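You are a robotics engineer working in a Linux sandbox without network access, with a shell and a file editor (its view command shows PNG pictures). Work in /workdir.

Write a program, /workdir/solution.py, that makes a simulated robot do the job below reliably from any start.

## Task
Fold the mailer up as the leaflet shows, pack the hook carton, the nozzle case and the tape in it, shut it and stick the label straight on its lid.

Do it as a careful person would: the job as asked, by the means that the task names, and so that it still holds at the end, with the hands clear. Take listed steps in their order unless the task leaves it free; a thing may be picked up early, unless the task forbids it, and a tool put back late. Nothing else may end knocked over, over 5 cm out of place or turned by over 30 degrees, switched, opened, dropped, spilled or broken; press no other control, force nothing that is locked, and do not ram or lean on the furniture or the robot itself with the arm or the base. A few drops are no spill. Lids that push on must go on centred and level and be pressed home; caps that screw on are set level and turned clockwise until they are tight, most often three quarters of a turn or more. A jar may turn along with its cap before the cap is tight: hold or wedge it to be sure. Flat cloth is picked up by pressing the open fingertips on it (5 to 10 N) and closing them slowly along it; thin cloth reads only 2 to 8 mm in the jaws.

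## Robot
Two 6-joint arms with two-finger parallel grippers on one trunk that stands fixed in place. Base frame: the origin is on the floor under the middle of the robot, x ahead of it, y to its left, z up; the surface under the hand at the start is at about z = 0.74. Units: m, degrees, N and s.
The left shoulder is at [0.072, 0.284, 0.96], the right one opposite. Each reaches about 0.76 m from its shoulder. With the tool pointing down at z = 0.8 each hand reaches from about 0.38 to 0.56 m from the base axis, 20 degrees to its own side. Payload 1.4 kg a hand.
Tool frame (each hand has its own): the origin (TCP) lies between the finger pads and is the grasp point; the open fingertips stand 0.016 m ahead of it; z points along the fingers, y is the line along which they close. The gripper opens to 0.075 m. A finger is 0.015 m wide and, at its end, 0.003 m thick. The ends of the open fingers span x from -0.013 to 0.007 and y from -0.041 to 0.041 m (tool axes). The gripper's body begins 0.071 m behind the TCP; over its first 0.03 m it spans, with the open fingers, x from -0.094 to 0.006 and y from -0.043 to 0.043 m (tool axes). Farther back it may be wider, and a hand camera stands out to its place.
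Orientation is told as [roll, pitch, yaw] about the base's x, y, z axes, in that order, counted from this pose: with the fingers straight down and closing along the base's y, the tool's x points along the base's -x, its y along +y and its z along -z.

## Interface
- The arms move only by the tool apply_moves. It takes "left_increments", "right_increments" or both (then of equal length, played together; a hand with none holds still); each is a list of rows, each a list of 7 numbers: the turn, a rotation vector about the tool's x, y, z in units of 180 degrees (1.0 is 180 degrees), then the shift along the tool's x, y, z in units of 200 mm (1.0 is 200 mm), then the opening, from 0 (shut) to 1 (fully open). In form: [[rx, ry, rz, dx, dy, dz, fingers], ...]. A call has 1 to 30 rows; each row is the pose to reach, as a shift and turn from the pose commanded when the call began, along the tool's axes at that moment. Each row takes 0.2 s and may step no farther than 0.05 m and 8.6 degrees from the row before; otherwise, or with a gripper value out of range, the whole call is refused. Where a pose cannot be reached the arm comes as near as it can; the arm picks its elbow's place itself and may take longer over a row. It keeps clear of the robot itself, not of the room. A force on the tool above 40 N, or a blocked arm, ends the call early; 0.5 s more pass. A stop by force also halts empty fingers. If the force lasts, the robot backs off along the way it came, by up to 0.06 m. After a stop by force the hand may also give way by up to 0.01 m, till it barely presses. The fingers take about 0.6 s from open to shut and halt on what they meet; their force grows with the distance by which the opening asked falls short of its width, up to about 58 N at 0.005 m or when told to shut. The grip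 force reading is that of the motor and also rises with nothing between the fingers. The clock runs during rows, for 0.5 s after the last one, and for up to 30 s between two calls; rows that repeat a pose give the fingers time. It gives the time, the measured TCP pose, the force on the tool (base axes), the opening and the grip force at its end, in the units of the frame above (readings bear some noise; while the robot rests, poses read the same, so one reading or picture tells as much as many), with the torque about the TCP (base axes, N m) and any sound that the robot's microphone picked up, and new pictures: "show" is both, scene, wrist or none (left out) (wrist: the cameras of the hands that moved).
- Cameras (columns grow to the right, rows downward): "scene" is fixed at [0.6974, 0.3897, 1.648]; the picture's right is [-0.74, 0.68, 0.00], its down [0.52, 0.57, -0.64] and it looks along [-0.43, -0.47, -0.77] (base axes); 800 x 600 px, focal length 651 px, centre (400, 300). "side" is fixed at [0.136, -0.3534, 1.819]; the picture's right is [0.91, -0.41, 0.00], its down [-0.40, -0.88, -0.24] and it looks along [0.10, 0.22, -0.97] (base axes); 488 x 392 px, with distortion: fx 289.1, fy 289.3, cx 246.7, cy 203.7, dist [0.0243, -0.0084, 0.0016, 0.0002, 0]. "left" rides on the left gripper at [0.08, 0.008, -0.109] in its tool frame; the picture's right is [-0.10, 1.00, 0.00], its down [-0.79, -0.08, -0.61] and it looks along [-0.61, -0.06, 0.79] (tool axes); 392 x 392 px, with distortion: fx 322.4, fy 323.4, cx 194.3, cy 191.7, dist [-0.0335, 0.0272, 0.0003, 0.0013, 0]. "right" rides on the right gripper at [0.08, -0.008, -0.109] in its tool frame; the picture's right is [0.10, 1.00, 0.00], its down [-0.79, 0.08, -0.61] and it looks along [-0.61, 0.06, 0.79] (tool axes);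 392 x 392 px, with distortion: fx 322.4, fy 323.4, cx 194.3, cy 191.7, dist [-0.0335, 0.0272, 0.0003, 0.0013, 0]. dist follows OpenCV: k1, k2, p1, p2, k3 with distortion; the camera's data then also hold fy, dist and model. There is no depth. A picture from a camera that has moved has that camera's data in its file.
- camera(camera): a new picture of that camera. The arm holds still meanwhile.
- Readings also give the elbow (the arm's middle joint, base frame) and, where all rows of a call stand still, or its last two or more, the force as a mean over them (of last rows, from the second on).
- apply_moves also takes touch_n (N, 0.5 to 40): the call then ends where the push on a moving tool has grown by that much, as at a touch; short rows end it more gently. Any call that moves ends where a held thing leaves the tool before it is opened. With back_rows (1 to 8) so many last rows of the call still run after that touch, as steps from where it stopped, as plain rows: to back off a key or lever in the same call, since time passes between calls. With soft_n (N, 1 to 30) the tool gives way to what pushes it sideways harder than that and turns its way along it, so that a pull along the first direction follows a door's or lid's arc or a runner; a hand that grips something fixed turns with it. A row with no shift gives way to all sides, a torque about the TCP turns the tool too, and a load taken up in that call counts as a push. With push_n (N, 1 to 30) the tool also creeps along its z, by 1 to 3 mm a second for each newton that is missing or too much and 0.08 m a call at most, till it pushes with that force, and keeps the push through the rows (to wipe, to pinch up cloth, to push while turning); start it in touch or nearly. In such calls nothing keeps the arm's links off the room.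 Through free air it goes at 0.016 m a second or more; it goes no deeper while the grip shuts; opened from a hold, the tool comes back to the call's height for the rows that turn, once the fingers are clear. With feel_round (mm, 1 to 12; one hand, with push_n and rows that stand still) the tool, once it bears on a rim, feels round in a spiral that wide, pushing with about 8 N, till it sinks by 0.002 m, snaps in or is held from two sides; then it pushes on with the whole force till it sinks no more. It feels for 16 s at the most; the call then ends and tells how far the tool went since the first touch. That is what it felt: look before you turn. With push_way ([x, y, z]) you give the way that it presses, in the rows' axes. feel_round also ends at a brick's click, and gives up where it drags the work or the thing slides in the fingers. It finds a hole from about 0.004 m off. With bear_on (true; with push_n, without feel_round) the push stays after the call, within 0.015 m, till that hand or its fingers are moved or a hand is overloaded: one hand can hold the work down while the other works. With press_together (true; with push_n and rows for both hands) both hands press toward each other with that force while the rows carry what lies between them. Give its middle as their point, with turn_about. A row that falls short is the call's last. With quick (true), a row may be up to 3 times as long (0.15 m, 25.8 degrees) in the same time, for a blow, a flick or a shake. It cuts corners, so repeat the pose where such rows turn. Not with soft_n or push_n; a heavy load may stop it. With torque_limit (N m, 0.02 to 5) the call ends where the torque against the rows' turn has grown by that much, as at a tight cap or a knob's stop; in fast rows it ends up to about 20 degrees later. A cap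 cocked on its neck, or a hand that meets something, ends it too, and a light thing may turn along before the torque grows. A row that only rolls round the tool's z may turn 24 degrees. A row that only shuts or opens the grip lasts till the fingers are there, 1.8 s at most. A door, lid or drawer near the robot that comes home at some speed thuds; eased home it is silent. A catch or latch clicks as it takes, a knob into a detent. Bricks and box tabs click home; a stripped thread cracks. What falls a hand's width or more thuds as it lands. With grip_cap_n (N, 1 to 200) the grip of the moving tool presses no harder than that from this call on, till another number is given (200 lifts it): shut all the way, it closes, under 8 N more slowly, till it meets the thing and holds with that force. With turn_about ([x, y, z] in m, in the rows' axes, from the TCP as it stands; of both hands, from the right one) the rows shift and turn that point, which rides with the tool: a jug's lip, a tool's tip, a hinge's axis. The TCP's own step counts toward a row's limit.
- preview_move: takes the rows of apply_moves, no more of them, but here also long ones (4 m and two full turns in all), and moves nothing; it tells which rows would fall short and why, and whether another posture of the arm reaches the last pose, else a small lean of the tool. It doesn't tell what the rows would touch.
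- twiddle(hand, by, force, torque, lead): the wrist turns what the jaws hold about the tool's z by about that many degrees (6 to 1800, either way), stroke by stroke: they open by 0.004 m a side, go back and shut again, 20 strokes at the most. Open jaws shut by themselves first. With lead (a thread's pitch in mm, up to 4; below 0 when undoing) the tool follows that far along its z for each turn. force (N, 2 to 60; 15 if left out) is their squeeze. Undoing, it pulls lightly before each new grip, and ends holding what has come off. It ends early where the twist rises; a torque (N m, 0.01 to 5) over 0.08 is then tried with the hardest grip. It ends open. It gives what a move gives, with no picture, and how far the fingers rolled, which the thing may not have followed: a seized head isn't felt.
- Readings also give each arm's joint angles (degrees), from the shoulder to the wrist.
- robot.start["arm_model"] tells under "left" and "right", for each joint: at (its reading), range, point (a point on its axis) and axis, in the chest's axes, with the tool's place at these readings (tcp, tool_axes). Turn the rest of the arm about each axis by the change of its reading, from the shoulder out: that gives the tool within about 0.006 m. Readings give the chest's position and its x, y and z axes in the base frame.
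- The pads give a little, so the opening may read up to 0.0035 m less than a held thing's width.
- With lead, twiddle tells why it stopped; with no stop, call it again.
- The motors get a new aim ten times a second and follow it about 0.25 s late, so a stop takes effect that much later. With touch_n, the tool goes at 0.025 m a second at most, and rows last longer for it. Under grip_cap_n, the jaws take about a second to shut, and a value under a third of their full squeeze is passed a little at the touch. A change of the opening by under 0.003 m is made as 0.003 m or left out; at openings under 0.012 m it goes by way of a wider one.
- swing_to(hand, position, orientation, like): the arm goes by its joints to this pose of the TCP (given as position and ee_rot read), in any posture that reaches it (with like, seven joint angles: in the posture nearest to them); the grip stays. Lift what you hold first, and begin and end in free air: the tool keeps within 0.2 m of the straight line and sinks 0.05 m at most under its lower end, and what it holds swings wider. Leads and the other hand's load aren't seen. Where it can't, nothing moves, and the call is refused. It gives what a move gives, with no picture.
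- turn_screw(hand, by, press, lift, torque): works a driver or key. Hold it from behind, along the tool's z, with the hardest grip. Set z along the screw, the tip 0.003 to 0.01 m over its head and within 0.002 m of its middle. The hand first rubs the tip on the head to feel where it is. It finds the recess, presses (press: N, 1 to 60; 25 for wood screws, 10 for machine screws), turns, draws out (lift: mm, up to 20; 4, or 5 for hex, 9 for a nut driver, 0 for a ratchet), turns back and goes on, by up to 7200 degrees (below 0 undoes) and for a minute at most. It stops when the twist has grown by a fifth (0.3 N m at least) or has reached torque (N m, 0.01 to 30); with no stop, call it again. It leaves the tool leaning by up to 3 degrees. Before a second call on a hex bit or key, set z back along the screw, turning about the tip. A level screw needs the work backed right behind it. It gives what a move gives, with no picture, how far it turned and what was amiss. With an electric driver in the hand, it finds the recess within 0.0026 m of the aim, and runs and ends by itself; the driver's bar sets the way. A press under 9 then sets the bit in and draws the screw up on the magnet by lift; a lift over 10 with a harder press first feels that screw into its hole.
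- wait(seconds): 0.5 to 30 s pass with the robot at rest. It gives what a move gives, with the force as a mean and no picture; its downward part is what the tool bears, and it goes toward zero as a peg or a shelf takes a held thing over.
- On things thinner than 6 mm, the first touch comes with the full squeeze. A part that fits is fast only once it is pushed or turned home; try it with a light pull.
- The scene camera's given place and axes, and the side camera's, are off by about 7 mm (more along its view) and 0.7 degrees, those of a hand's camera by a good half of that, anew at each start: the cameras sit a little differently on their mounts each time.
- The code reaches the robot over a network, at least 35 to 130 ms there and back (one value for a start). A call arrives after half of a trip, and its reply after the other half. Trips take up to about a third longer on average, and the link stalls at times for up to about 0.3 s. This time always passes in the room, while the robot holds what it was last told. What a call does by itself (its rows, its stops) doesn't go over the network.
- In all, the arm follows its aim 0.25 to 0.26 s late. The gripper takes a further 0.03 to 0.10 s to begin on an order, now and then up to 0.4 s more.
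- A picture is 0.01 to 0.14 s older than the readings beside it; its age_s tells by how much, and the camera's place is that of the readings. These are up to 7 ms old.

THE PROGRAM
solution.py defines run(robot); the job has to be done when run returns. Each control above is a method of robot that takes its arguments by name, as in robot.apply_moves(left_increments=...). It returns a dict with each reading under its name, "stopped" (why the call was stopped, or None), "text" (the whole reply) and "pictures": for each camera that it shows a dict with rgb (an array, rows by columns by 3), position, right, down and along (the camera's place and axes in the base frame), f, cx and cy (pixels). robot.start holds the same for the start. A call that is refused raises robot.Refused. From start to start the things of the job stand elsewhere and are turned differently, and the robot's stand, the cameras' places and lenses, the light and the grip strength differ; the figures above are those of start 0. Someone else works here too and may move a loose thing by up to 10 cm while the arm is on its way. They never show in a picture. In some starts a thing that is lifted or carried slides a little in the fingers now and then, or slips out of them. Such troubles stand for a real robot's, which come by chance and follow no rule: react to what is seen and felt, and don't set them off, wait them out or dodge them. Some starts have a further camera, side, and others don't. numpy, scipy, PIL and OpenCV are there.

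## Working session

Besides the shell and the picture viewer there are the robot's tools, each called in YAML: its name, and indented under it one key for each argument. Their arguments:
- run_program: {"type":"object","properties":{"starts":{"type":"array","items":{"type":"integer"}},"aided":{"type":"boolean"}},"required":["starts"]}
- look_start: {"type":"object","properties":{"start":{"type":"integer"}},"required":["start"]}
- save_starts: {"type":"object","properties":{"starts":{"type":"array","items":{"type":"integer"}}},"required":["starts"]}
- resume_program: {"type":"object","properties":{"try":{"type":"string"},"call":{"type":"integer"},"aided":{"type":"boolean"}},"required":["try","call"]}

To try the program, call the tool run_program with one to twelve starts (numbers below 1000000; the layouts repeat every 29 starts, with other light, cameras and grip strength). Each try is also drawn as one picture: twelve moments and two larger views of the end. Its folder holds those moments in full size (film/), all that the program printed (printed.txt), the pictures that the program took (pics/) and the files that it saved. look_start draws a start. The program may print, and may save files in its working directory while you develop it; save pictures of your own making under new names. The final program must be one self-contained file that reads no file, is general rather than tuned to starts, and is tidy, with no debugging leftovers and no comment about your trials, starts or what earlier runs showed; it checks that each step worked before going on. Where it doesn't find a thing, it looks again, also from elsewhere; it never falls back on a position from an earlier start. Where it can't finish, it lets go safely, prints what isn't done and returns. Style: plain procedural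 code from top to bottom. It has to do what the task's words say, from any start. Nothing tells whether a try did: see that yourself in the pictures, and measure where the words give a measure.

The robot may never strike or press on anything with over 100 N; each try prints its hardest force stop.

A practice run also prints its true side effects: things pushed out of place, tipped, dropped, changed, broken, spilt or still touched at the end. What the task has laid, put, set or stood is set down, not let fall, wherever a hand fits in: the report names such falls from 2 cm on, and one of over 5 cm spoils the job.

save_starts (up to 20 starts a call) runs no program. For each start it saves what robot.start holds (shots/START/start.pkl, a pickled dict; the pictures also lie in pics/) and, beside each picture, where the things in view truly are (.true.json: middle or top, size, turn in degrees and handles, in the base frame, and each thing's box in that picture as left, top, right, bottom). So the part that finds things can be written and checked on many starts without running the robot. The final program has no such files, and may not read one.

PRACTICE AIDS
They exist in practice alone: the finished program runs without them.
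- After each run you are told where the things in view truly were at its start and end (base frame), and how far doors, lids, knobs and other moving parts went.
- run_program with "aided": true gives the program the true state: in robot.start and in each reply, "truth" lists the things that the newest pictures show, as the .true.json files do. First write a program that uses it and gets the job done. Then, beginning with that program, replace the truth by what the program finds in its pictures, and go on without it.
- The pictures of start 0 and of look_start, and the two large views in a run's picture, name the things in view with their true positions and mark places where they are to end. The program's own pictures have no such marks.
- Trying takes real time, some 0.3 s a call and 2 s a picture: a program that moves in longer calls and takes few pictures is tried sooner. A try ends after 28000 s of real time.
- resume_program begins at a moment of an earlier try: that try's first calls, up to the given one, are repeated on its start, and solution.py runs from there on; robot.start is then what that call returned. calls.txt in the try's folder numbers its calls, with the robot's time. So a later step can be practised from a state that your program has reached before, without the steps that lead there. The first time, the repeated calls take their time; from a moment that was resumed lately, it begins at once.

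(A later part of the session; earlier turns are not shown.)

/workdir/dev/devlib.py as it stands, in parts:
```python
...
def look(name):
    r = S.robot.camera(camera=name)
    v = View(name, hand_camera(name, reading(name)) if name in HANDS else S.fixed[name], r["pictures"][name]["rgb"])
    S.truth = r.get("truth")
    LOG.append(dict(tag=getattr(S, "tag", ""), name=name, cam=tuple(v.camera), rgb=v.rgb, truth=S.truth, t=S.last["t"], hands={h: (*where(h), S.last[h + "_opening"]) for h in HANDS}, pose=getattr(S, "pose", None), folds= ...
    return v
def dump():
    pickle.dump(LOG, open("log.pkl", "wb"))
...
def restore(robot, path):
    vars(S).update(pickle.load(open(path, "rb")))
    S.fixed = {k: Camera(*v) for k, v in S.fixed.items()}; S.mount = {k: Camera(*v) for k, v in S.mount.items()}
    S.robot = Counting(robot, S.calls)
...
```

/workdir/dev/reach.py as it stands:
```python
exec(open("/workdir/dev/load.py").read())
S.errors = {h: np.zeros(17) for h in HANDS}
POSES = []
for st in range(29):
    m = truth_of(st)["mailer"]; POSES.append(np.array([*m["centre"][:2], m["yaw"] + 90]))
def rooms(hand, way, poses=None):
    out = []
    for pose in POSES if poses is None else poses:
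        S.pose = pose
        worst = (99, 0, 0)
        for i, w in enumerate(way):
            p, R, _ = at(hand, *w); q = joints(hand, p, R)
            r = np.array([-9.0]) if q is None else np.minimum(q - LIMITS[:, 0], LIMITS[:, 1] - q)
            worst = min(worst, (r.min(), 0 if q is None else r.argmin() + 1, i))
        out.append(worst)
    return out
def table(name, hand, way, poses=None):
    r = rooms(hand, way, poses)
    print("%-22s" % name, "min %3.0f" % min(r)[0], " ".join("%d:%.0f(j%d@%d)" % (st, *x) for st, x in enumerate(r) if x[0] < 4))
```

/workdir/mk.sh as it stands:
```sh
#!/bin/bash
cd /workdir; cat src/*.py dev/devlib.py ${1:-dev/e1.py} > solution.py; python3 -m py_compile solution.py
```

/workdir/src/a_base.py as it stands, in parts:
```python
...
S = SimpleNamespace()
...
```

```bash
cd /workdir && cat src/a_base.py src/c_frame.py src/d_model.py
```

```text
"""Fold a roll-end mailer, pack three things in it, shut it and label it.

Lengths are in metres unless a name or comment says mm; angles are in degrees.
The mailer's frame has its origin on the table under the middle of the base panel,
u toward the lid, v to the left and z up.
"""
from collections import namedtuple
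from types import SimpleNamespace

import cv2
import numpy as np
from scipy.ndimage import map_coordinates
from scipy.optimize import least_squares
from scipy.spatial.transform import Rotation

HANDS = ("left", "right")
SIGN = {"left": 1, "right": -1}
OTHER = {"left": "right", "right": "left"}
TABLE = 0.74
JAW = 0.075
STIFFNESS = 2.7  # of an arm against an upward push, N per mm
X, Y, Z = np.eye(3)
DOWN = np.diag([-1.0, 1.0, -1.0])
TIP = np.array([0.0, 0.0, 0.016])
LIMITS = np.array([[-148, 173], [-88, 118], [25, 175], [-88, 88], [2, 178], [-118, 118]], float)
UPPER_ARM, FOREARM, WRIST_LINK = 0.264, (0.245, 0.06), 0.074
WRIST = np.array([-0.044, 0.0, -0.1663])

S = SimpleNamespace()


class Failed(Exception):
    """A step that did not work and cannot be made good."""


# ---------------------------------------------------------------- geometry

def turn(axis, degrees):
    """Rotation matrix about a unit axis."""
    return cv2.Rodrigues(np.asarray(axis, float) * np.radians(degrees))[0]


def turn_of(R):
    """Rotation vector of a matrix, in degrees."""
    return Rotation.from_matrix(R).as_rotvec(degrees=True)


def unit(v):
    return np.asarray(v, float) / np.linalg.norm(v)


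def from_angles(angles):
    return Rotation.from_euler("xyz", angles, degrees=True).as_matrix() @ DOWN


# ---------------------------------------------------------------- arms

def joints(hand, p, R):
    """Joint angles for a tool pose, or None beyond the arm's length."""
    s = SIGN[hand]
    wrist = p + R @ WRIST - [0.06, 0.3 * s, 0.96]
    heading = np.arctan2(wrist[1], wrist[0])
    out = np.array([np.cos(heading), np.sin(heading), 0.0])
    across = np.array([-out[1], out[0], 0.0])
    pitch = np.arctan2(R[:, 2] @ out, R[2, 2]) % (2 * np.pi)
    link = np.sin(pitch) * out + np.cos(pitch) * Z
    hinge = np.cos(pitch) * -out + np.sin(pitch) * Z
    end = wrist - WRIST_LINK * link
    r, h, fore = end @ out - 0.02, end[2], np.hypot(*FOREARM)
    cosine = (r * r + h * h - UPPER_ARM ** 2 - fore ** 2) / (2 * UPPER_ARM * fore)
    if abs(cosine) > 1:
        return None
    bend = np.arccos(cosine)
    shoulder = np.arctan2(r, h) - np.arctan2(fore * np.sin(bend), UPPER_ARM + fore * np.cos(bend))
    elbow = bend + np.arctan2(FOREARM[1], FOREARM[0])
    lean = np.pi / 2 + s * np.arcsin(np.clip(R[:, 2] @ across, -1, 1))
    roll = s * np.arctan2(-R[:, 1] @ hinge, -R[:, 0] @ hinge)
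    return np.degrees([-s * heading, shoulder, elbow, pitch - shoulder - elbow, lean, roll])


def tool_pose(hand, q):
    s = SIGN[hand]
    R = turn(Z, -s * q[0])
    p = np.array([0.06, 0.3 * s, 0.96]) + 0.02 * R[:, 0]
    R = R @ turn(Y, q[1])
    p = p + UPPER_ARM * R[:, 2]
    R = R @ turn(Y, q[2])
    p = p + R @ [-FOREARM[1], 0, FOREARM[0]]
    R = R @ turn(Y, q[3])
    p = p + WRIST_LINK * R[:, 2]
    R = R @ turn(X, -s * (q[4] - 90)) @ turn(Z, -s * q[5])
    return p - R @ WRIST, R


def room(hand, p, R):
    """Degrees left to the nearest joint limit at this pose."""
    q = joints(hand, p, R)
    return -90.0 if q is None else min((q - LIMITS[:, 0]).min(), (LIMITS[:, 1] - q).min())


def true_pose(hand, p, R, errors=None):
    """Where the tool really is when the motors read this pose.

    The errors are six joint offsets, a shift of the arm's foot (mm) and the sag of two joints.
    """
    e = S.errors[hand] if errors is None else errors
    q = joints(hand, p, R)
    if q is None:
        return p, R
    q = q + e[:6]
    q[2] += e[9] * np.sin(np.radians(q[1] + q[2]))
    q[3] += e[10] * np.sin(np.radians(q[1] + q[2] + q[3]))
    p, R = tool_pose(hand, q)
    return p + e[6:9] / 1000, R


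def read_pose(hand, p, R):
    """The pose to command so that the tool really gets to this one."""
    aim_p, aim_R = p, R
    for _ in range(3):
        got_p, got_R = true_pose(hand, aim_p, aim_R)
        aim_p, aim_R = aim_p + p - got_p, R @ got_R.T @ aim_R
    return aim_p, Rotation.from_matrix(aim_R).as_matrix()


def reading(hand):
    return np.array(S.last[hand + "_position"]), from_angles(S.last[hand + "_ee_rot"])


def where(hand):
    """The true pose of the TCP now."""
    return true_pose(hand, *reading(hand))


def aim(hand):
    """The true pose that the hand was last sent to."""
    return true_pose(hand, *S.command[hand])


def rows_between(ways, step, swing):
    """Cut each hand's list of (place, axes, opening) into equally many short rows."""
    rows = {hand: [] for hand in ways}
    now = {hand: aim(hand) for hand in ways}
    for index in range(max(len(way) for way in ways.values())):
        goal = {hand: way[min(index, len(way) - 1)] for hand, way in ways.items()}
        shift = {hand: goal[hand][0] - now[hand][0] for hand in ways}
        spin = {hand: turn_of(goal[hand][1] @ now[hand][1].T) for hand in ways}
        count = max(max(np.linalg.norm(shift[h]) / step, np.linalg.norm(spin[h]) / swing) for h in ways)
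        count = max(1, int(np.ceil(count - 0.01)))
        for hand in ways:
            for part in np.arange(1, count + 1) / count:
                pose = now[hand][0] + part * shift[hand], turn(spin[hand], part) @ now[hand][1]
                rows[hand].append((*read_pose(hand, *pose), goal[hand][2]))
            now[hand] = goal[hand][:2]
    return rows


def move(ways, step=0.035, swing=7.5, rest=0, **options):
    """Take one or both hands through their waypoints; False if they stopped or fell short."""
    rows = rows_between(ways, step, swing)
    for hand in rows:
        rows[hand] += rows[hand][-1:] * rest
    for first in range(0, len(next(iter(rows.values()))), 30):
        increments = {}
        for hand in rows:
            p0, R0 = S.command[hand]
            increments[hand + "_increments"] = [
                [*(turn_of(R0.T @ R) / 180), *(R0.T @ (p - p0) / 0.2), float(np.clip(opening / JAW, 0, 1))]
                for p, R, opening in rows[hand][first:first + 30]]
        S.last = S.robot.apply_moves(**increments, **options)
        fell_short = False
        for hand in rows:
            p, R, S.opening[hand] = rows[hand][first:first + 30][-1]
            short = hand + " hand out of reach" in S.last["text"]
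            S.command[hand] = reading(hand) if S.last["stopped"] or short else (p, R)
            fell_short |= short
        if S.last["stopped"] or fell_short:
            return False
    return True


def go(hand, p, R, opening=None, **options):
    return move({hand: [(p, R, S.opening[hand] if opening is None else opening)]}, **options)


def park_pose(hand):
    return np.array([0.29, 0.38 * SIGN[hand], 0.97]), DOWN, S.opening[hand]


def begin(robot):
    S.robot, S.last = robot, robot.start
    S.command = {hand: reading(hand) for hand in HANDS}
    S.opening = {hand: S.last[hand + "_opening"] for hand in HANDS}
    S.errors = {hand: np.zeros(17) for hand in HANDS}
    S.fixed = {name: camera_of(picture) for name, picture in robot.start["pictures"].items() if name not in HANDS}
    S.mount = {}
    for hand in HANDS:
        camera, (p, R) = camera_of(robot.start["pictures"][hand]), reading(hand)
        S.mount[hand] = camera._replace(p=R.T @ (camera.p - p), R=R.T @ camera.R)


# ---------------------------------------------------------------- poses in the mailer's frame

def stance(yaw=0.0, ahead=0.0, out=0.0):
    """Axes of the left tool in the mailer's frame.

    From pointing down with the camera toward the robot, it is turned about the vertical (90 puts the camera
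    inward), leans outward and then points so far ahead.
    """
    return turn(Y, -ahead) @ turn(X, -out) @ turn(Z, yaw) @ DOWN


def at(hand, point, axes, opening=0.0, finger=0):
    """Waypoint that puts the fingertips (or with finger 1 or -1, that one's pad) at a point.

    Point and opening are in mm. All is told as for the left hand and mirrored for the right.
    """
    origin, frame = frame_of(S.pose)
    mirror = np.diag([1, SIGN[hand], 1])
    p = (np.array(point) - finger * opening / 2 * axes[:, 1]) / 1000 - axes @ TIP
    return origin + frame @ mirror @ p, frame @ mirror @ axes @ mirror, opening / 1000


def trace(hand, way, **options):
    """Take the fingertips along waypoints, each given as for at()."""
    return move({hand: [at(hand, *stop) for stop in way]}, **options)


def polar(angle, along, above=0.0):
    """Level distance from a crease and height of a point on a panel that is folded up by this angle."""
    c, s = np.cos(np.radians(angle)), np.sin(np.radians(angle))
    return along * c - above * s, 1.5 + along * s + above * c




def lag(hand):
    """How far the fingertips are held back from where they were sent (mm, told as for the left hand)."""
    (p, R), (aim_p, aim_R) = where(hand), aim(hand)
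    return frame_of(S.pose)[1].T @ (p + R @ TIP - aim_p - aim_R @ TIP) * 1000 * [1, SIGN[hand], 1]


def hold(hand, u, v, axes, opening=0.0):
    """Pin the card to the table with the fingertips."""
    trace(hand, [((u, v, 60), axes, opening), ((u, v, 14), axes, opening)])
    trace(hand, [((u, v, -2), axes, opening)], step=0.006)


def lift_edge(hand, u, v, length, top=48, opening=55):
    """Pry a flat side panel off the table: one pad pushes on its cut edge and takes it up briskly by friction.

    While the edge is on the pad it holds the fingers back, which tells that it came along.
    """
    def pad(out, z):
        return (u, v + out, z), stance(0, 3, 8), opening, 1

    trace(hand, [pad(10, 50)])
    for push in (14, 17, 11, 20):
        trace(hand, [pad(10, 12)])
        trace(hand, [pad(10, -5)], step=0.005)
        floor = lag(hand)[2] - 5
        trace(hand, [pad(9, floor - 0.5), pad(-push, floor - 0.5)], step=0.005)
        arc = [polar(angle, length) for angle in np.linspace(0, top, 4)[1:]]
        trace(hand, [pad(out - length - push, floor + z - 2.5) for out, z in arc], step=0.02)
        held = lag(hand)[1] > 6.5
        trace(hand, [pad(12, 45)])
        if held:
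            return
    raise Failed("a panel does not come off the table")


def pause(seconds):
    S.last = S.robot.wait(seconds=seconds)
# ---------------------------------------------------------------- the mailer as hinged panels

def both_sides(half):
    return half + [(u, -v) for u, v in half[::-1]]


# Each panel: the one it hangs on, the way from its crease to its end, how far out that crease lies, and its
# outline in the flat blank (mm). Side panels are given for the left and mirrored.
MIDDLE_PANELS = {
    "front": ("base", (-1, 0), 54, both_sides([(-54, 90), (-118.5, 90), (-118.5, 10), (-113, 8.5), (-109.5, 4)])),
    "back": ("base", (1, 0), 54, both_sides([(54, 90), (118.5, 90)])),
    "lid": ("back", (1, 0), 118.5, both_sides([(118.5, 82.5), (223, 82.5)])),
    "flap": ("lid", (1, 0), 223, both_sides([(223, 77.5), (263, 77.5), (272.6, 74.4), (279.5, 67.4), (282.8, 58)]))}
SIDE_PANELS = {
    "front ear": ("front", 90, [(-116.5, 90), (-114.8, 115.3), (-100.6, 139.5), (-60, 139.5), (-56, 90)]),
    "back ear": ("back", 90, [(56, 90), (60, 139.5), (100.6, 139.5), (114.8, 115.3), (116.5, 90)]),
    "wing": ("lid", 82.5, [(120, 82.5), (127.4, 102.8), (135.4, 113.6), (148.6, 126.4), (165.3, 138), (196.8, 138),
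                           (217, 82.5)]),
    "outer": ("base", 93.3, [(-55.1, 93.3), (-55.1, 158.4), (55.1, 158.4), (55.1, 93.3)]),
    "top": ("outer", 158.4, [(-51.2, 158.4), (-51.2, 165.1), (51.2, 165.1), (51.2, 158.4)]),
    "inner": ("top", 165.1, [(-51, 165.1), (-47.8, 227.3), (47.8, 227.3), (51, 165.1)])}
PANELS = {"base": (None, None, 0, both_sides([(-54, 93.3), (54, 93.3)])), **MIDDLE_PANELS}
for _hand in HANDS:
    for _name, (_parent, _crease, _outline) in SIDE_PANELS.items():
        PANELS[_hand + " " + _name] = (_parent if _parent in PANELS else _hand + " " + _parent, (0, SIGN[_hand]),
                                       _crease, [(u, v * SIGN[_hand]) for u, v in _outline[::SIGN[_hand]]])


def placings(folds):
    """For each panel the turn and shift (mm) that take it from the flat blank to its place in the mailer's frame."""
    placed = {"base": (np.eye(3), np.zeros(3))}
    for name, (parent, way, crease, _) in list(PANELS.items())[1:]:
        R, p = placed[parent]
        hinge = np.array([way[0] * crease, way[1] * crease, 1.5])
        fold = turn([way[1], -way[0], 0], folds.get(name, 0))
        placed[name] = R @ fold, p + R @ (hinge - fold @ hinge)
    return placed


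def grip(panel, folds, uv, slant, opening=0.0):
    """Stop that pinches a left panel at a point of the flat blank.

    Seen on the flat blank, the hand comes from the left, or by the slant from the lid's side.
    """
    R, p = placings(folds)[panel]
    back = R @ [np.sin(np.radians(slant)), np.cos(np.radians(slant)), 0]
    return R @ np.r_[uv, 1.5] + p, np.column_stack([np.cross(R[:, 2], back), -R[:, 2], -back]), opening
```

```bash
cd /workdir && cat src/e_walls.py src/f_sides.py dev/devlib.py
```

```text
# ---------------------------------------------------------------- front and back wall

def ear_grip(wall, angle, bend, slant, opening=0.0, back=0.0):
    """Stop that pinches the ear of the front or back wall, the hand slanting toward the wall's upper edge."""
    s = 1 if wall == "back" else -1
    uv = np.array([92 * s, 113]) + back * turn(Z, -s * slant)[:2, 1]
    return grip("left %s ear" % wall, {wall: angle, "left %s ear" % wall: bend}, uv, s * slant, opening)


def carry(hand, way, **options):
    """Go through (mailer's pose, stop) pairs, taking the mailer along."""
    waypoints = []
    for pose, stop in way:
        S.pose = np.array(pose, float)
        waypoints.append(at(hand, *stop))
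    move({hand: waypoints}, **options)


def park(hand):
    go(hand, *park_pose(hand), step=0.045)


def take_ear(wall, slant):
    """Pry the right ear of a flat wall off the table and pinch it."""
    u = 78 if wall == "back" else -78
    pin = stance(-90, 5 if wall == "back" else 15, 20)
    hold("left", u, 55, pin)
    locate()
    lift_edge("right", u, 139.5, 49.5)
    point, axes, _ = ear_grip(wall, 0, 45, slant)
    trace("right", [(point + [0, 55, 35], axes, 34), (point + [0, 52, 0], axes, 34)])
    trace("right", [(point, axes, 34)], step=0.015)
    trace("right", [(point, axes, 0)], rest=3)
    trace("left", [((u, 55, 70), pin)])
    park("left")


def raise_back_wall(y):
    trace("right", [ear_grip("back", angle, 50, 0) for angle in (0, 15, 30, 42, 54)], step=0.015)
    carry("right", [((0.35, y, -15), ear_grip("back", 54, 50, 0))], step=0.015)
    pause(2)
    trace("right", [ear_grip("back", 40, 45, 0), ear_grip("back", 26, 34, 0)], step=0.015)
    trace("right", [ear_grip("back", 26, 34, 0, 20)], rest=2)
    locate()
    trace("right", [ear_grip("back", 24, 40, 40, 20)])
    trace("right", [ear_grip("back", 24, 40, 40)], rest=3)
    way = [((x, y, yaw), ear_grip("back", angle, bend, 40)) for angle, bend, x, yaw in [
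        (40, 48, 0.35, -12), (60, 40, 0.36, -8), (80, 20, 0.38, -4), (100, 0, 0.39, 0), (120, -8, 0.39, 0),
        (135, -12, 0.39, 0), (143, -13, 0.39, 0)]]
    carry("right", way, step=0.015)
    pause(3)
    carry("right", way[:2:-1] + [((0.43, y, 18), ear_grip("back", 86, 10, 40))], step=0.015)
    trace("right", [ear_grip("back", 86, 10, 40, 25)], rest=3)
    trace("right", [ear_grip("back", 86, 10, 40, 25, 55)])
    trace("right", [((20, 190, 110), stance(0, 3, 8), 55)])
    locate()


FRONT_GRIP = np.array([-54.0, 55, 48]), stance(-90, 0, 22)


def raise_front_wall(y):
    way = [((x, y, yaw), ear_grip("front", angle, bend, 45)) for angle, bend, x, yaw in [
        (30, 45, 0.43, 18), (60, 30, 0.41, 15), (80, 15, 0.39, 14), (100, 3, 0.37, 14), (120, -6, 0.35, 18)]]
    carry("right", way, step=0.015)
    pause(5)
    carry("right", [way[-2], ((0.39, y, 0), ear_grip("front", 92, 15, 45))], step=0.015)
    locate()
    point, axes = FRONT_GRIP
    trace("left", [(point - 60 * axes[:, 2], axes, 45)])
    trace("left", [(point, axes, 45)], step=0.02)
    trace("left", [(point, axes, 0)], rest=3)
# ---------------------------------------------------------------- ears and side walls

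def bear_down(hand, point, axes, force):
    """Lower the shut fingers from this point till they press on the mailer with about that force."""
    point = np.array(point, float)
    for _ in range(5):
        missing = force / STIFFNESS - lag(hand)[2]
        if missing < 1:
            break
        point[2] -= missing
        trace(hand, [(point, axes)], step=0.005)


def insist(hand, stop, most=30):
    """Make up for what the arm gives under a springy load at this stop."""
    for _ in range(2):
        extra = -lag(hand)
        trace(hand, [(stop[0] + extra * min(1, most / np.linalg.norm(extra)), *stop[1:])], step=0.01)


EAR_STANCES = {"back": {0: (0, 0, 42), 45: (0, 10, 48), 75: (10, 40, 35), 105: (15, 45, 25), 138: (15, 48, 28)},
               "front": {0: (-45, 20, 20), 45: (0, 25, 35), 90: (-15, 28, 35), 138: (-60, 10, 45)}}


def fold_ear(hand, wall, peak=146):
    """Push an ear round from behind with the shut fingertips, so far that it springs back to square.

    They slide toward the ear's end meanwhile, so that their friction keeps the wall drawn upright.
    """
    def stop(bend, along, off=5):
        R, p = placings({wall: 90 if wall == "front" else 85, "left %s ear" % wall: bend})["left %s ear" % wall]
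        stances = EAR_STANCES[wall]
        angles = [np.interp(bend, list(stances), column) for column in zip(*stances.values())]
        return R @ [83 if wall == "back" else -83, 90 + along, -off] + p, stance(*angles), 0

    first = min(S.folds["%s %s ear" % (hand, wall)], 60)
    point, axes, _ = stop(first, 30, off=22)
    trace(hand, [(point + [0, 60, 60], axes), (point + [0, 45, 10], axes), (point, axes)])
    way = [stop(bend, np.interp(bend, [0, 70, peak], [30, 26, 40])) for bend in np.linspace(first, peak, 10)]
    trace(hand, way, step=0.015)
    insist(hand, way[-1])
    pause(3)
    trace(hand, [stop(125, 43), stop(105, 48), stop(90, 52), stop(70, 45, off=14)], step=0.015)
    point, axes, _ = stop(70, 45, off=14)
    trace(hand, [(point + [0, 45, 60], axes)])


def stand_back_wall(hand):
    """Hook the fingers behind the lid's edge and draw it forward till the back wall is upright."""
    axes = stance(0, 25, 55)

    def stop(angle, deep):
        back, z = polar(angle, 176, -1.5)
        return np.array([54 + back, 77.5, z]) + axes @ [-7, 0, deep], axes, 0

    trace(hand, [stop(70, -60), stop(54, -25), stop(54, 22)])
    trace(hand, [stop(angle, 22) for angle in (70, 82, 93)], step=0.015)
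    trace(hand, [stop(76, 22), stop(76, -50)])


def on_inner_wall(outer, roll, along, u=0.0):
    """Point on the outer face of the left inner wall, so far from its crease."""
    R, p = placings({"left outer": outer, "left top": roll / 2, "left inner": roll / 2})["left inner"]
    return R @ [u, 165.1 + along, 0] + p


def leaning(out, ahead):
    """Axes of a tool that points ahead and keeps its pads level along u."""
    return turn(X, -out) @ stance(0, ahead)
# ---------------------------------------------------------------- dev only
import pickle, time, os
np.set_printoptions(precision=1, suppress=True, linewidth=200)
LOG = []
_T0 = time.time()
_look0 = look
def look(name):
    r = S.robot.camera(camera=name)
    v = View(name, hand_camera(name, reading(name)) if name in HANDS else S.fixed[name], r["pictures"][name]["rgb"])
    S.truth = r.get("truth")
    LOG.append(dict(tag=getattr(S, "tag", ""), name=name, cam=tuple(v.camera), rgb=v.rgb, truth=S.truth, t=S.last["t"], hands={h: (*where(h), S.last[h + "_opening"]) for h in HANDS}, pose=getattr(S, "pose", None), folds=dict(getattr(S, "folds", {}))))
    return v
def dump():
    pickle.dump(LOG, open("log.pkl", "wb"))
class Counting:
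    def __init__(self, robot, n=0): self.r = robot; self.n = n; self.start = robot.start
    def __getattr__(self, k):
        f = getattr(self.r, k)
        if k == "Refused": return f
        def g(**kw):
            self.n += 1
            return f(**kw)
        return g
def checkpoint(name):
    d = {k: v for k, v in vars(S).items() if k != "robot"}
    d["last"] = {k: v for k, v in d["last"].items() if k != "pictures"}
    d["fixed"] = {k: tuple(v) for k, v in S.fixed.items()}; d["mount"] = {k: tuple(v) for k, v in S.mount.items()}
    d["calls"] = S.robot.n
    pickle.dump(d, open(f"ck_{name}.pkl", "wb"))
    print("CK", name, "call", S.robot.n, "t", S.last["t"], "wall %.0f" % (time.time() - _T0))
def restore(robot, path):
    vars(S).update(pickle.load(open(path, "rb")))
    S.fixed = {k: Camera(*v) for k, v in S.fixed.items()}; S.mount = {k: Camera(*v) for k, v in S.mount.items()}
    S.robot = Counting(robot, S.calls)
def local(p):
    o, A = frame_of(S.pose)
    return A.T @ (p - o) * 1000
def rep(tag, *hands):
    o, A = frame_of(S.pose)
    for h in hands or HANDS:
        p, R = where(h); pa, Ra = aim(h)
        print(tag, h[0], "tip", local(p + R @ TIP), "lag", A.T @ (p + R @ TIP - pa - Ra @ TIP) * 1000, "rot", A.T @ turn_of(R @ Ra.T), "F", A.T @ S.last[h + "_ft_force"], "op %.1f" % (S.last[h + "_opening"] * 1000), S.last["stopped"] or "", *[l for l in S.last["text"].split("\n") if "reach" in l or "sound" in l or "click" in l])
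def angles(tag, *cams):
    S.tag = tag; T = {}
    for c in cams or ("scene",):
        look(c)
        T.update({t["name"]: t for t in S.truth or []})
    m = T.get("mailer")
    short = lambda n: "".join(w[0] for w in n.split()[1:]).upper()
    print(tag, "TRUE", m and (np.round(np.array(m["centre"]) * 1000), m["yaw"] + 90, m["tilt"]), " ".join("%s=%.0f" % (short(n), t["now"]) for n, t in sorted(T.items()) if "now" in t and abs(t["now"]) > 1))
    return T
def tell(tag, *hands):
    T = {t["name"]: t for t in S.last.get("truth") or []}
    m = T.get("mailer")
    short = lambda n: "".join(w[0] for w in n.split()[1:]).upper()
    print(tag, "t%.0f" % S.last["t"], m and ((local(np.array(m["centre"]))[:2]), "%.0f" % (m["yaw"] + 90 - S.pose[2]), m["tilt"]), " ".join("%s=%.0f" % (short(n), t["now"]) for n, t in sorted(T.items()) if "now" in t and abs(t["now"]) > 1))
    for h in hands: rep("   ", h)
    return T
_move0 = move
def move(ways, **kw):
    for h, way in ways.items():
        r = [round(room(h, *read_pose(h, *w[:2]))) for w in way]
        if min(r) < 3: print("ROOM", h, r)
    ok = _move0(ways, **kw)
    if not ok:
        print("SHORT", S.last["stopped"], [l for l in S.last["text"].split("\n") if "reach" in l])
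        if not kw.get("touch_n"): dump(); raise SystemExit
    for l in S.last["text"].split("\n"):
        if any(k in l for k in ("sound", "click", "heard", "thud")): print("SOUND", l)
    return ok
FULL = {"front": "front wall", "back": "back wall", "lid": "lid", "flap": "tuck flap"}
for _h in HANDS: FULL.update({_h + " front ear": _h + " front ear", _h + " back ear": _h + " back ear", _h + " wing": _h + " lid wing", _h + " outer": _h + " outer wall", _h + " top": _h + " wall top", _h + " inner": _h + " inner wall"})
def true_state(*cams):
    T = {}
    for c in cams or ("scene", "side"):
        look(c); T.update({t["name"]: t for t in S.truth or []})
    m = T["mailer"]; pose = np.array([*m["centre"][:2], (m["yaw"] + 90 + 90) % 180 - 90])
    piv = [T["mailer " + n] for n in ("back wall", "front wall") if "mailer " + n in T]
    if not hasattr(S, "gauge"): S.gauge = S.pose - pose
    folds = dict(getattr(S, "folds", {}))
    folds.update({k: T["mailer " + n]["now"] for k, n in FULL.items() if "mailer " + n in T})
    S.fresh = {k for k, n in FULL.items() if "mailer " + n in T}
    if "back" not in S.fresh:
        for n, lid in (("lid", 0), ("left lid wing", 0.45), ("right lid wing", 0.45), ("tuck flap", 0.62)):
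            if "mailer " + n in T and (not lid or abs(folds.get("lid", 0)) < 5):
                d = turn(Z, -pose[2]) @ (np.array(T["mailer " + n]["pivot"]) - [*pose[:2], 0.7415])
                folds["back"] = np.degrees(np.arctan2(d[2], d[0] - 0.054)) - lid * folds.get("lid", 0); S.fresh.add("back"); break
    return pose + S.gauge, folds, m["tilt"], T
def cheat(tag="", *cams):
    S.tag = tag
    pose, S.folds, tilt, S.T = true_state(*cams)
    print(tag, "t%.0f" % S.last["t"], "moved", local(np.r_[pose[:2], TABLE])[:2], "%.0f" % (pose[2] - S.pose[2]), "tilt", tilt, " ".join("%s=%.0f%s" % ("".join(w[0] for w in k.split()).upper() if " " in k else k, v, "" if k in S.fresh else "?") for k, v in S.folds.items() if abs(v) > 2))
    S.pose = pose
def preview(hand, stops):
    p0, R0 = S.command[hand]; rows = []
    for st in stops:
        p, R, op = at(hand, *st); p, R = read_pose(hand, p, R)
        rows.append([*(turn_of(R0.T @ R) / 180), *(R0.T @ (p - p0) / 0.2), op / JAW])
    return S.robot.preview_move(**{hand + "_increments": rows})

def locate(tag=""):
    cheat(tag)

def fine(tag=""):
    S.tag = tag; f = true_state("scene")[1]
    print(tag, " ".join("%s=%.1f" % ("".join(w[0] for w in k.split()).upper() if " " in k else k, v) for k, v in f.items() if abs(v) > 2 and k in S.fresh))
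```

```bash
cd /workdir && ls runs/064_start28 runs/064_start28/* | head -60; cat runs/064_start28/printed.txt; sed -n '/^def run/,$p' runs/064_start28/solution.py; tail -40 runs/064_start28/calls.txt | cut -c1-250
```

```text
runs/064_start28/calls.txt
runs/064_start28/ck_b.pkl
runs/064_start28/ck_c.pkl
runs/064_start28/ck_d.pkl
runs/064_start28/film.png
runs/064_start28/log.pkl
runs/064_start28/printed.txt
runs/064_start28/solution.py

runs/064_start28:
calls.txt
ck_b.pkl
ck_c.pkl
ck_d.pkl
film
film.png
log.pkl
pics
printed.txt
solution.py

runs/064_start28/film:
00_213s.png
01_220s.png
02_226s.png
03_233s.png
04_241s.png
05_242s.png
06_242s.png
07_243s.png
08_245s.png
09_246s.png
10_250s.png
11_250s.png

runs/064_start28/pics:
192_scene.json
192_scene.png
196_scene.json
196_scene.png
197_side.json
197_side.png
201_scene.json
201_scene.png
202_side.json
202_side.png
208_scene.json
208_scene.png
209_side.json
209_side.png
211_scene.json
211_scene.png
213_scene.json
213_scene.png
215_scene.json
215_scene.png
217_scene.json
217_scene.png
220_scene.json
220_scene.png
released t226 moved [ 1.9 -1.2] 0 tilt 0 RFE=89 RO=88 RT=71 RI=61 back=79 RBE=89 RW=-16 front=79
stood t233 moved [-5.2 -1.3] 2 tilt 0 RFE=90 RO=88 RT=71? RI=62 back=86 RBE=89 RW=-16 front=79
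front t241 moved [0. 0.] 0 tilt 0 RFE=89 RO=88 RT=71? RI=61 back=83 RBE=89 RW=-16 front=90
CK b call 171 t 240.7 wall 71
z 34 RFE=89.5 RO=89.6 RI=63.5 back=83.3 RBE=89.4 RW=-16.3 front=90.0
 r tip [ -1.2 -81.1  38.7] lag [3.8 3.4 4.7] rot [ 0.8 -0.9 -0.3] F [-0.4  0.6  3.2] op 27.3 
z 24 RFE=89.5 RO=89.6 RI=74.0 back=83.5 RBE=89.4 RW=-16.3 front=90.1
 r tip [ -1.8 -83.1  28.5] lag [3.2 2.9 4.5] rot [ 0.6 -1.  -0.3] F [0.  0.3 3.1] op 22.5 
z 16 RFE=89.4 RO=89.2 RI=94.7 back=83.5 RBE=89.4 RW=-16.3 front=90.2
 r tip [ -2.4 -86.   22.2] lag [2.6 2.5 6.2] rot [ 0.8 -1.1 -0.4] F [0.8 0.9 4. ] op 18.3 
z 10 RFE=89.6 RO=90.0 RI=111.3 back=83.4 RBE=89.5 RW=-16.3 front=90.2
 r tip [ -3.  -89.2  17.5] lag [2.  0.8 7.5] rot [ 0.2 -0.7 -0.2] F [-3.1  0.5 16. ] op 8.4 
CK c call 179 t 246.0 wall 91
off t250 moved [0.2 1. ] 0 tilt 0 RFE=89? RO=50 RT=71? RI=59 back=82 RBE=89? RW=-16 front=90
CK d call 183 t 249.5 wall 103
def run(robot):
    restore(robot, "/workdir/runs/063_start28/ck_a.pkl")
    hand = "right"
    def st(A, BC, al, out, ah, op, u=-5):
        axes = leaning(out, ah)
        return on_inner_wall(A, BC, al, u) + 3 * axes[:, 1], axes, op, -1
    A = leaning(0, 25)
    point, axes = FRONT_GRIP
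    trace("left", [(point, axes, 0)]); trace("left", [(point, axes, 45)], rest=2)
    trace("left", [(point - 60 * axes[:, 2], axes, 45), ((0, 200, 190), stance(0, 25, 45), 0)]); locate("released")
    stand_back_wall("left"); locate("stood")
    trace("left", [((0, 200, 190), stance(0, 25, 45), 0), (point - 60 * axes[:, 2] - [8, 0, 0], axes, 50)])
    trace("left", [(point - [8, 0, 0], axes, 50)], step=0.02)
    trace("left", [(point, axes, 0)], rest=3); bear_down("left", point, axes, 15); locate("front"); checkpoint("b")
    for v, z, op in ((70, 34, 29), (74, 24, 24), (80, 16, 17), (85, 10, 0)):
        trace(hand, [((-5, v, z), A, op, -1) if op else ((-5, 90, z), A, 0)], step=0.008, rest=0 if op else 3); fine("z %d" % z); rep("", hand)
    checkpoint("c")
    trace(hand, [((-5, 90, 14), leaning(0, 25), 40)], rest=3)
    trace(hand, [((-5, 90, 100), leaning(0, 25), 40), ((-5, 190, 130), leaning(20, 15), 40)]); locate("off"); checkpoint("d")
    dump()
144 204.7 s camera
145 205.9 s apply_moves
146 208.5 s apply_moves
147 211.1 s apply_moves
148 212.6 s apply_moves
149 212.7 s camera
150 212.8 s camera
151 215.4 s apply_moves
152 218.2 s apply_moves
153 219.8 s apply_moves
154 219.9 s camera
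155 221.2 s apply_moves
156 222.6 s apply_moves
157 225.8 s apply_moves
158 225.9 s camera
159 226.0 s camera
160 228.4 s apply_moves
161 231.0 s apply_moves
162 232.7 s apply_moves
163 232.8 s camera
164 232.9 s camera
165 236.5 s apply_moves
166 237.7 s apply_moves
167 239.1 s apply_moves
168 239.9 s apply_moves
169 240.7 s apply_moves
170 240.8 s camera
171 240.9 s camera
172 242.1 s apply_moves
173 242.2 s camera
174 243.2 s apply_moves
175 243.3 s camera
176 244.5 s apply_moves
177 244.6 s camera
178 246.0 s apply_moves
179 246.1 s camera
180 247.4 s apply_moves
181 249.5 s apply_moves
182 249.6 s camera
183 249.7 s camera
```

```bash
cd /workdir && cat dev/geo.py dev/show.py dev/load.py; cat shots/28/pics/000_scene.true.json | python3 -c "
import json,sys
d=json.load(sys.stdin)
for t in (d if isinstance(d,list) else d.get('things',d)): print(t)
"
```

```text
exec(open("/workdir/dev/reach.py").read())
def grid(*r): return np.stack(np.meshgrid(*[np.linspace(a, b, max(2, int(abs(b - a) / s) + 1)) for a, b, s in r], indexing="ij"), -1).reshape(-1, 3)
def shell(*r):
    g = grid(*r); lo, hi = g.min(0), g.max(0)
    return g[((g == lo) | (g == hi)).any(1)]
_house = shell((-94, 6, 7), (-43, 43, 7), (-101, -71, 7))
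_cyl = np.array([[-44 + 31 * np.cos(a), 31 * np.sin(a), z] for a in np.arange(0, 6.28, 0.3) for z in np.arange(-200, -100, 8)])
_cam = shell((-17, 17, 7), (-17, 17, 7), (-25, 3, 7)) @ turn(Y, -37.5).T + [80, 0, -109]
_brk = shell((0, 75, 8), (-10, 10, 10), (-130, -118, 12))
_ball = np.array([[np.cos(a) * np.cos(b), np.sin(a) * np.cos(b), np.sin(b)] for a in np.arange(0, 6.28, 0.35) for b in np.arange(-1.4, 1.5, 0.35)])
def finger_pts(op, start=0):
    P = []
    for d in np.arange(start, 87, 3.0):
        x0 = max(-7 - d * 0.84, -62); t = 3 + d * 0.19
        for x in np.linspace(x0, 7, max(2, int((7 - x0) / 4))):
            for s in (1, -1): P += [[x, s * op / 2, 16 - d], [x, s * (op / 2 + t), 16 - d]]
    return np.array(P)
_F = {}; FEEDER = False
def hand_parts(hand, w):
    """points in the mailer frame (mm)"""
    p, R, op = at(hand, *w); o, A = frame_of(S.pose)
    k = round(op * 1000)
    if k not in _F: _F[k] = finger_pts(k)
    f = lambda P: (P @ R.T + (p - o) * 1000) @ A
    parts = dict(finger=f(_F[k]), house=f(_house), cyl=f(_cyl), cam=f(np.vstack([_cam, _brk])))
    q = joints(hand, p, R)
    if q is not None:
        s = SIGN[hand]; Rq = turn(Z, -s * q[0]); pp = np.array([0.06, 0.3 * s, 0.96]) + 0.02 * Rq[:, 0]
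        Rq = Rq @ turn(Y, q[1]); el = pp + UPPER_ARM * Rq[:, 2]; Rq = Rq @ turn(Y, q[2]); j4 = el + Rq @ [-FOREARM[1], 0, FOREARM[0]]
        Rq = Rq @ turn(Y, q[3]); j5 = j4 + WRIST_LINK * Rq[:, 2]
        C = [j5 + Rq[:, 0] * t for t in (-0.05, -0.025, 0, 0.02)] + [j4, (j4 + j5) / 2] + [el + (j4 - el) * t for t in np.arange(0.3, 1, 0.12)]
        parts["arm"] = (np.vstack([c * 1000 + _ball * 38 for c in C]) - o * 1000) @ A
    return parts, q
def panel_dist(P, name, placed):
    R, p = placed[name]; L = (P - p) @ R; poly = np.array(PANELS[name][3], float)
    dz = np.abs(L[:, 2] - 1.5) - 1.5
    a = poly; b = np.roll(poly, -1, 0); d = b - a
    t = np.clip(((L[:, None, :2] - a) * d).sum(-1) / (d * d).sum(-1), 0, 1)
    e = np.linalg.norm(L[:, None, :2] - a - t[..., None] * d, axis=-1).min(1)
    y = L[:, 1:2]; cross = ((a[:, 1] > y) != (b[:, 1] > y)) & (L[:, :1] < a[:, 0] + (y - a[:, 1]) * d[:, 0] / np.where(d[:, 1] == 0, 1e-9, d[:, 1]))
    e = np.where(cross.sum(1) % 2 == 1, 0, e)
    return np.hypot(e, np.maximum(dz, 0)).min()
def clear(hand, w, folds, skip=()):
    """sorted list of (clearance, part, against)"""
    parts, q = hand_parts(hand, w); placed = placings(folds); o, A = frame_of(S.pose); out = []
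    for k, P in parts.items():
        if k != "finger": out.append(((P[:, 2] - np.where((P[:, 1] < -150) & ((P[:, 0] > 60) | (P[:, 1] < -235)), 20, 3)).min(), k, "table"))
        W = P @ A.T + o * 1000
        out.append((np.hypot(np.maximum(W[:, 0] - 140, 0), np.maximum(np.abs(W[:, 2] - 895) - 25, 0)).min() - 35, k, "body"))
        if hand == "left" and FEEDER: out.append((np.hypot(np.maximum(255 - P[:, 1], 0), np.maximum(P[:, 2] - 78, 0)).min(), k, "feeder"))
        for n in PANELS:
            if k == "finger" and n.replace(hand + " ", "") in skip: continue
            R, p = placed[n]; c = R @ np.r_[np.mean(PANELS[n][3], 0), 0] + p
            Q = P[np.linalg.norm(P - c, axis=1) < 150]
            if len(Q): out.append((panel_dist(Q, n, placed), k, n))
    return sorted(out), q
def qroom(q): return (-9, 0) if q is None else min(zip(np.minimum(q - LIMITS[:, 0], LIMITS[:, 1] - q), range(1, 7)))
def check(tag, hand, w, folds, skip=()):
    c, q = clear(hand, w, folds, skip)
    print("%-10s" % tag, "room %3.0f j%d" % qroom(q), None if q is None else q.round(), "; ".join("%.0f %s/%s" % x for x in c[:3]))
def draw(items, name="a", size=380, views=((0, 0), (90, 0), (0, 90))):
    """items: list of (folds, {hand: waypoint}); orthographic views (azimuth, elevation)"""
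    rows = []
    for az, el in views:
        V = turn(X, el) @ np.array([[0, -1, 0], [0, 0, -1], [1, 0, 0]]) @ turn(Z, az); row = []
        for folds, hands in items:
            im = np.full((size, size, 3), 255, np.uint8); k = size / 520
            px = lambda P: np.int32(((np.atleast_2d(P) - [20, 0, 110]) @ V.T)[:, :2] * k + size / 2)
            for h, w in hands.items():
                for part, P in hand_parts(h, w)[0].items():
                    col = dict(finger=(0, 0, 220), house=(90, 90, 90), cyl=(150, 150, 150), cam=(220, 0, 0), arm=(190, 210, 190))[part]
                    for x, y in px(P):
                        if 0 <= x < size and 0 <= y < size: im[y, x] = col
            for n, (R, p) in placings(folds).items():
                poly = np.array(PANELS[n][3], float); cv2.polylines(im, [px(np.c_[poly, np.full(len(poly), 1.5)] @ R.T + p)], True, (30, 110, 170), 1)
            row.append(im)
        rows.append(np.hstack(row))
    cv2.imwrite(f"/workdir/v/{name}.png", np.vstack(rows))
def worst(tag, hand, way, poses, skip=()):
    """way: list of (folds, waypoint); prints the worst room over poses and the worst clearances"""
    for i, (folds, w) in enumerate(way):
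        rs = []; cs = []
        for pose in poses:
            S.pose = np.array(pose, float); c, q = clear(hand, w, folds, skip); rs.append((*qroom(q), pose)); cs += c[:4]
        seen = {}
        for c in sorted(cs): seen.setdefault(c[1:], c)
        print("%-8s %d" % (tag, i), "room %3.0f j%d %s" % min(rs), "|", "; ".join("%.0f %s/%s" % x for x in list(seen.values())[:3]))
WORK = [(0.38, 0, 0), (0.38, -0.11, 0), (0.38, 0.07, 0), (0.42, -0.1, 0), (0.42, 0.06, 0)]
def up(w, dz): return (np.asarray(w[0]) + [0, 0, dz], *w[1:])
from scipy.spatial import cKDTree
def gap(wl, wr):
    A, B = hand_parts("left", wl)[0], hand_parts("right", wr)[0]
    return min((cKDTree(P).query(Q)[0].min(), a, b) for a, P in A.items() for b, Q in B.items())
import sys, pickle, cv2, numpy as np, glob
run = sorted(glob.glob(f"/workdir/runs/{sys.argv[1]}*"))[-1]
L = pickle.load(open(run + "/log.pkl", "rb"))
if len(sys.argv) == 2:
    print([(i, e["tag"], e["name"]) for i, e in enumerate(L)]); sys.exit()
idx = eval("list(" + sys.argv[2] + ")") if sys.argv[2] != "all" else range(len(L))
size = int(sys.argv[3]) if len(sys.argv) > 3 else 392
cols = int(sys.argv[4]) if len(sys.argv) > 4 else 4
sys.path.insert(0, "/workdir/dev"); exec(open("/workdir/dev/load.py").read())
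ims = []
for i in idx:
    e = L[i]; im = e["rgb"][..., ::-1]
    if e["name"] in ("scene", "side"):
        cam = Camera(*e["cam"]); c = np.array([e["pose"][0] + 0.02, e["pose"][1], 0.8]); q = project(cam, c)
        r = cam.focal[0] * 0.22 / np.linalg.norm(c - cam.p)
        M = np.array([[size / 2 / r, 0, size / 2 - q[0] * size / 2 / r], [0, size / 2 / r, size / 2 - q[1] * size / 2 / r]])
        im = cv2.warpAffine(im, M, (size, size), flags=cv2.INTER_CUBIC)
    else: im = cv2.resize(im[::-1, ::-1], (size, size), interpolation=cv2.INTER_CUBIC)
    im = np.ascontiguousarray(im); cv2.putText(im, f"{i % len(L)} {e['tag']} {e['name']}", (3, 14), 0, 0.5, (0, 0, 255), 1); ims.append(im)
while len(ims) % cols and len(ims) > cols: ims.append(ims[0] * 0)
cv2.imwrite("/workdir/v/a.png", np.vstack([np.hstack(ims[i:i + cols]) for i in range(0, len(ims), cols)]))
import glob
exec("".join(open(f).read() for f in sorted(glob.glob("/workdir/src/*.py"))))
import pickle, json, sys, time
np.set_printoptions(precision=1, suppress=True, linewidth=200)
def start_of(st): return pickle.load(open(f"/workdir/shots/{st}/start.pkl", "rb"))
def truth_of(st):
    T = {}
    for f in glob.glob(f"/workdir/shots/{st}/pics/*.true.json"):
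        for t in json.load(open(f))["things"]: T[t["name"]] = t
    return T
{'name': 'mailer', 'centre': [0.33, 0.002, 0.741], 'size': [0.186, 0.108, 0.003], 'yaw': -86.0, 'tilt': 0, 'foot_top_z': [0.74, 0.743], 'box': [317, 294, 428, 383]}
{'name': 'hook carton', 'centre': [0.574, -0.285, 0.752], 'size': [0.075, 0.048, 0.016], 'yaw': -83.0, 'tilt': 0, 'foot_top_z': [0.744, 0.76], 'box': [155, 251, 200, 294]}
{'name': 'mailer inside', 'top': [0.334, 0.002, 0.743], 'size': [0.142, 0.081], 'yaw': -86.0}
{'name': 'nozzle case', 'centre': [0.494, -0.289, 0.752], 'size': [0.062, 0.04, 0.016], 'yaw': -93.0, 'tilt': 0, 'foot_top_z': [0.744, 0.76], 'box': [202, 236, 234, 270]}
{'name': 'tape', 'centre': [0.414, -0.293, 0.752], 'size': [0.049, 0.049, 0.016], 'yaw': 93.0, 'tilt': 0, 'foot_top_z': [0.744, 0.76], 'box': [242, 222, 269, 247]}
{'name': 'label', 'centre': [0.349, 0.374, 0.815], 'size': [0.1, 0.091, 0.0], 'yaw': -88.0, 'tilt': 0, 'foot_top_z': [0.814, 0.816], 'box': [448, 455, 547, 555]}
{'name': 'mailer left outer wall', 'centre': [0.321, 0.127, 0.741], 'moves': 'turns', 'axis': [1.0, 0.07, 0.0], 'pivot': [0.323, 0.095, 0.741], 'now': -0.0, 'shut_open': [90.0, 0.0], 'box': [376, 349, 453, 413]}
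{'name': 'mailer left wall top', 'centre': [0.319, 0.163, 0.741], 'moves': 'turns', 'axis': [1.0, 0.07, 0.0], 'pivot': [0.319, 0.16, 0.741], 'now': 0.0, 'shut_open': [90.0, 0.0], 'box': [401, 378, 453, 414]}
{'name': 'mailer left back ear', 'centre': [0.407, 0.121, 0.741], 'handles': [[0.402, 0.139, 0.741]], 'moves': 'turns', 'axis': [1.0, 0.07, 0.0], 'pivot': [0.411, 0.097, 0.741], 'now': 0.0, 'shut_open': [90.0, 0.0], 'box': [343, 382, 389, 419]}
{'name': 'mailer left front ear', 'centre': [0.237, 0.109, 0.741], 'handles': [[0.24, 0.128, 0.741]], 'moves': 'turns', 'axis': [1.0, 0.07, 0.0], 'pivot': [0.237, 0.085, 0.741], 'now': -0.0, 'shut_open': [90.0, 0.0], 'box': [429, 330, 467, 367]}
{'name': 'mailer left inner wall', 'centre': [0.316, 0.198, 0.741], 'handles': [[0.315, 0.222, 0.741]], 'moves': 'turns', 'axis': [1.0, 0.07, 0.0], 'pivot': [0.318, 0.166, 0.741], 'now': 0.0, 'shut_open': [90.0, 0.0], 'box': [403, 380, 477, 444]}
{'name': 'mailer back wall', 'centre': [0.416, 0.007, 0.741], 'moves': 'turns', 'axis': [0.07, -1.0, 0.0], 'pivot': [0.384, 0.005, 0.741], 'now': -0.0, 'shut_open': [90.0, 0.0], 'box': [285, 308, 375, 402]}
{'name': 'mailer front wall', 'centre': [0.244, -0.004, 0.741], 'moves': 'turns', 'axis': [-0.07, 1.0, 0.0], 'pivot': [0.276, -0.002, 0.741], 'now': 0.0, 'shut_open': [90.0, 0.0], 'box': [380, 292, 457, 348]}
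{'name': 'mailer left lid wing', 'centre': [0.494, 0.119, 0.741], 'handles': [[0.502, 0.144, 0.741]], 'moves': 'turns', 'axis': [1.0, 0.07, 0.0], 'pivot': [0.494, 0.095, 0.741], 'now': 0.0, 'shut_open': [90.0, 0.0], 'box': [286, 399, 341, 453]}
{'name': 'mailer lid', 'centre': [0.501, 0.013, 0.741], 'moves': 'turns', 'axis': [0.07, -1.0, 0.0], 'pivot': [0.448, 0.01, 0.741], 'now': -0.0, 'shut_open': [90.0, 0.0], 'box': [234, 329, 339, 435]}
{'name': 'mailer right outer wall', 'centre': [0.338, -0.124, 0.741], 'moves': 'turns', 'axis': [-1.0, -0.07, 0.0], 'pivot': [0.336, -0.092, 0.741], 'now': -0.0, 'shut_open': [90.0, 0.0], 'box': [297, 274, 336, 307]}
```

```bash
cd /workdir && cat > dev/e2.py <<'EOF'
def run(robot):
    restore(robot, "/workdir/runs/064_start28/ck_c.pkl")
    print(robot.start["text"])
    S.tag="c"
    for c in ("scene","side","right","left"):
        look(c)
        for t in S.truth or []:
            if "right" in t["name"] and "wall" in t["name"]: print(c, t)
    dump()
EOF
./mk.sh dev/e2.py
```

```text
(no output)
```

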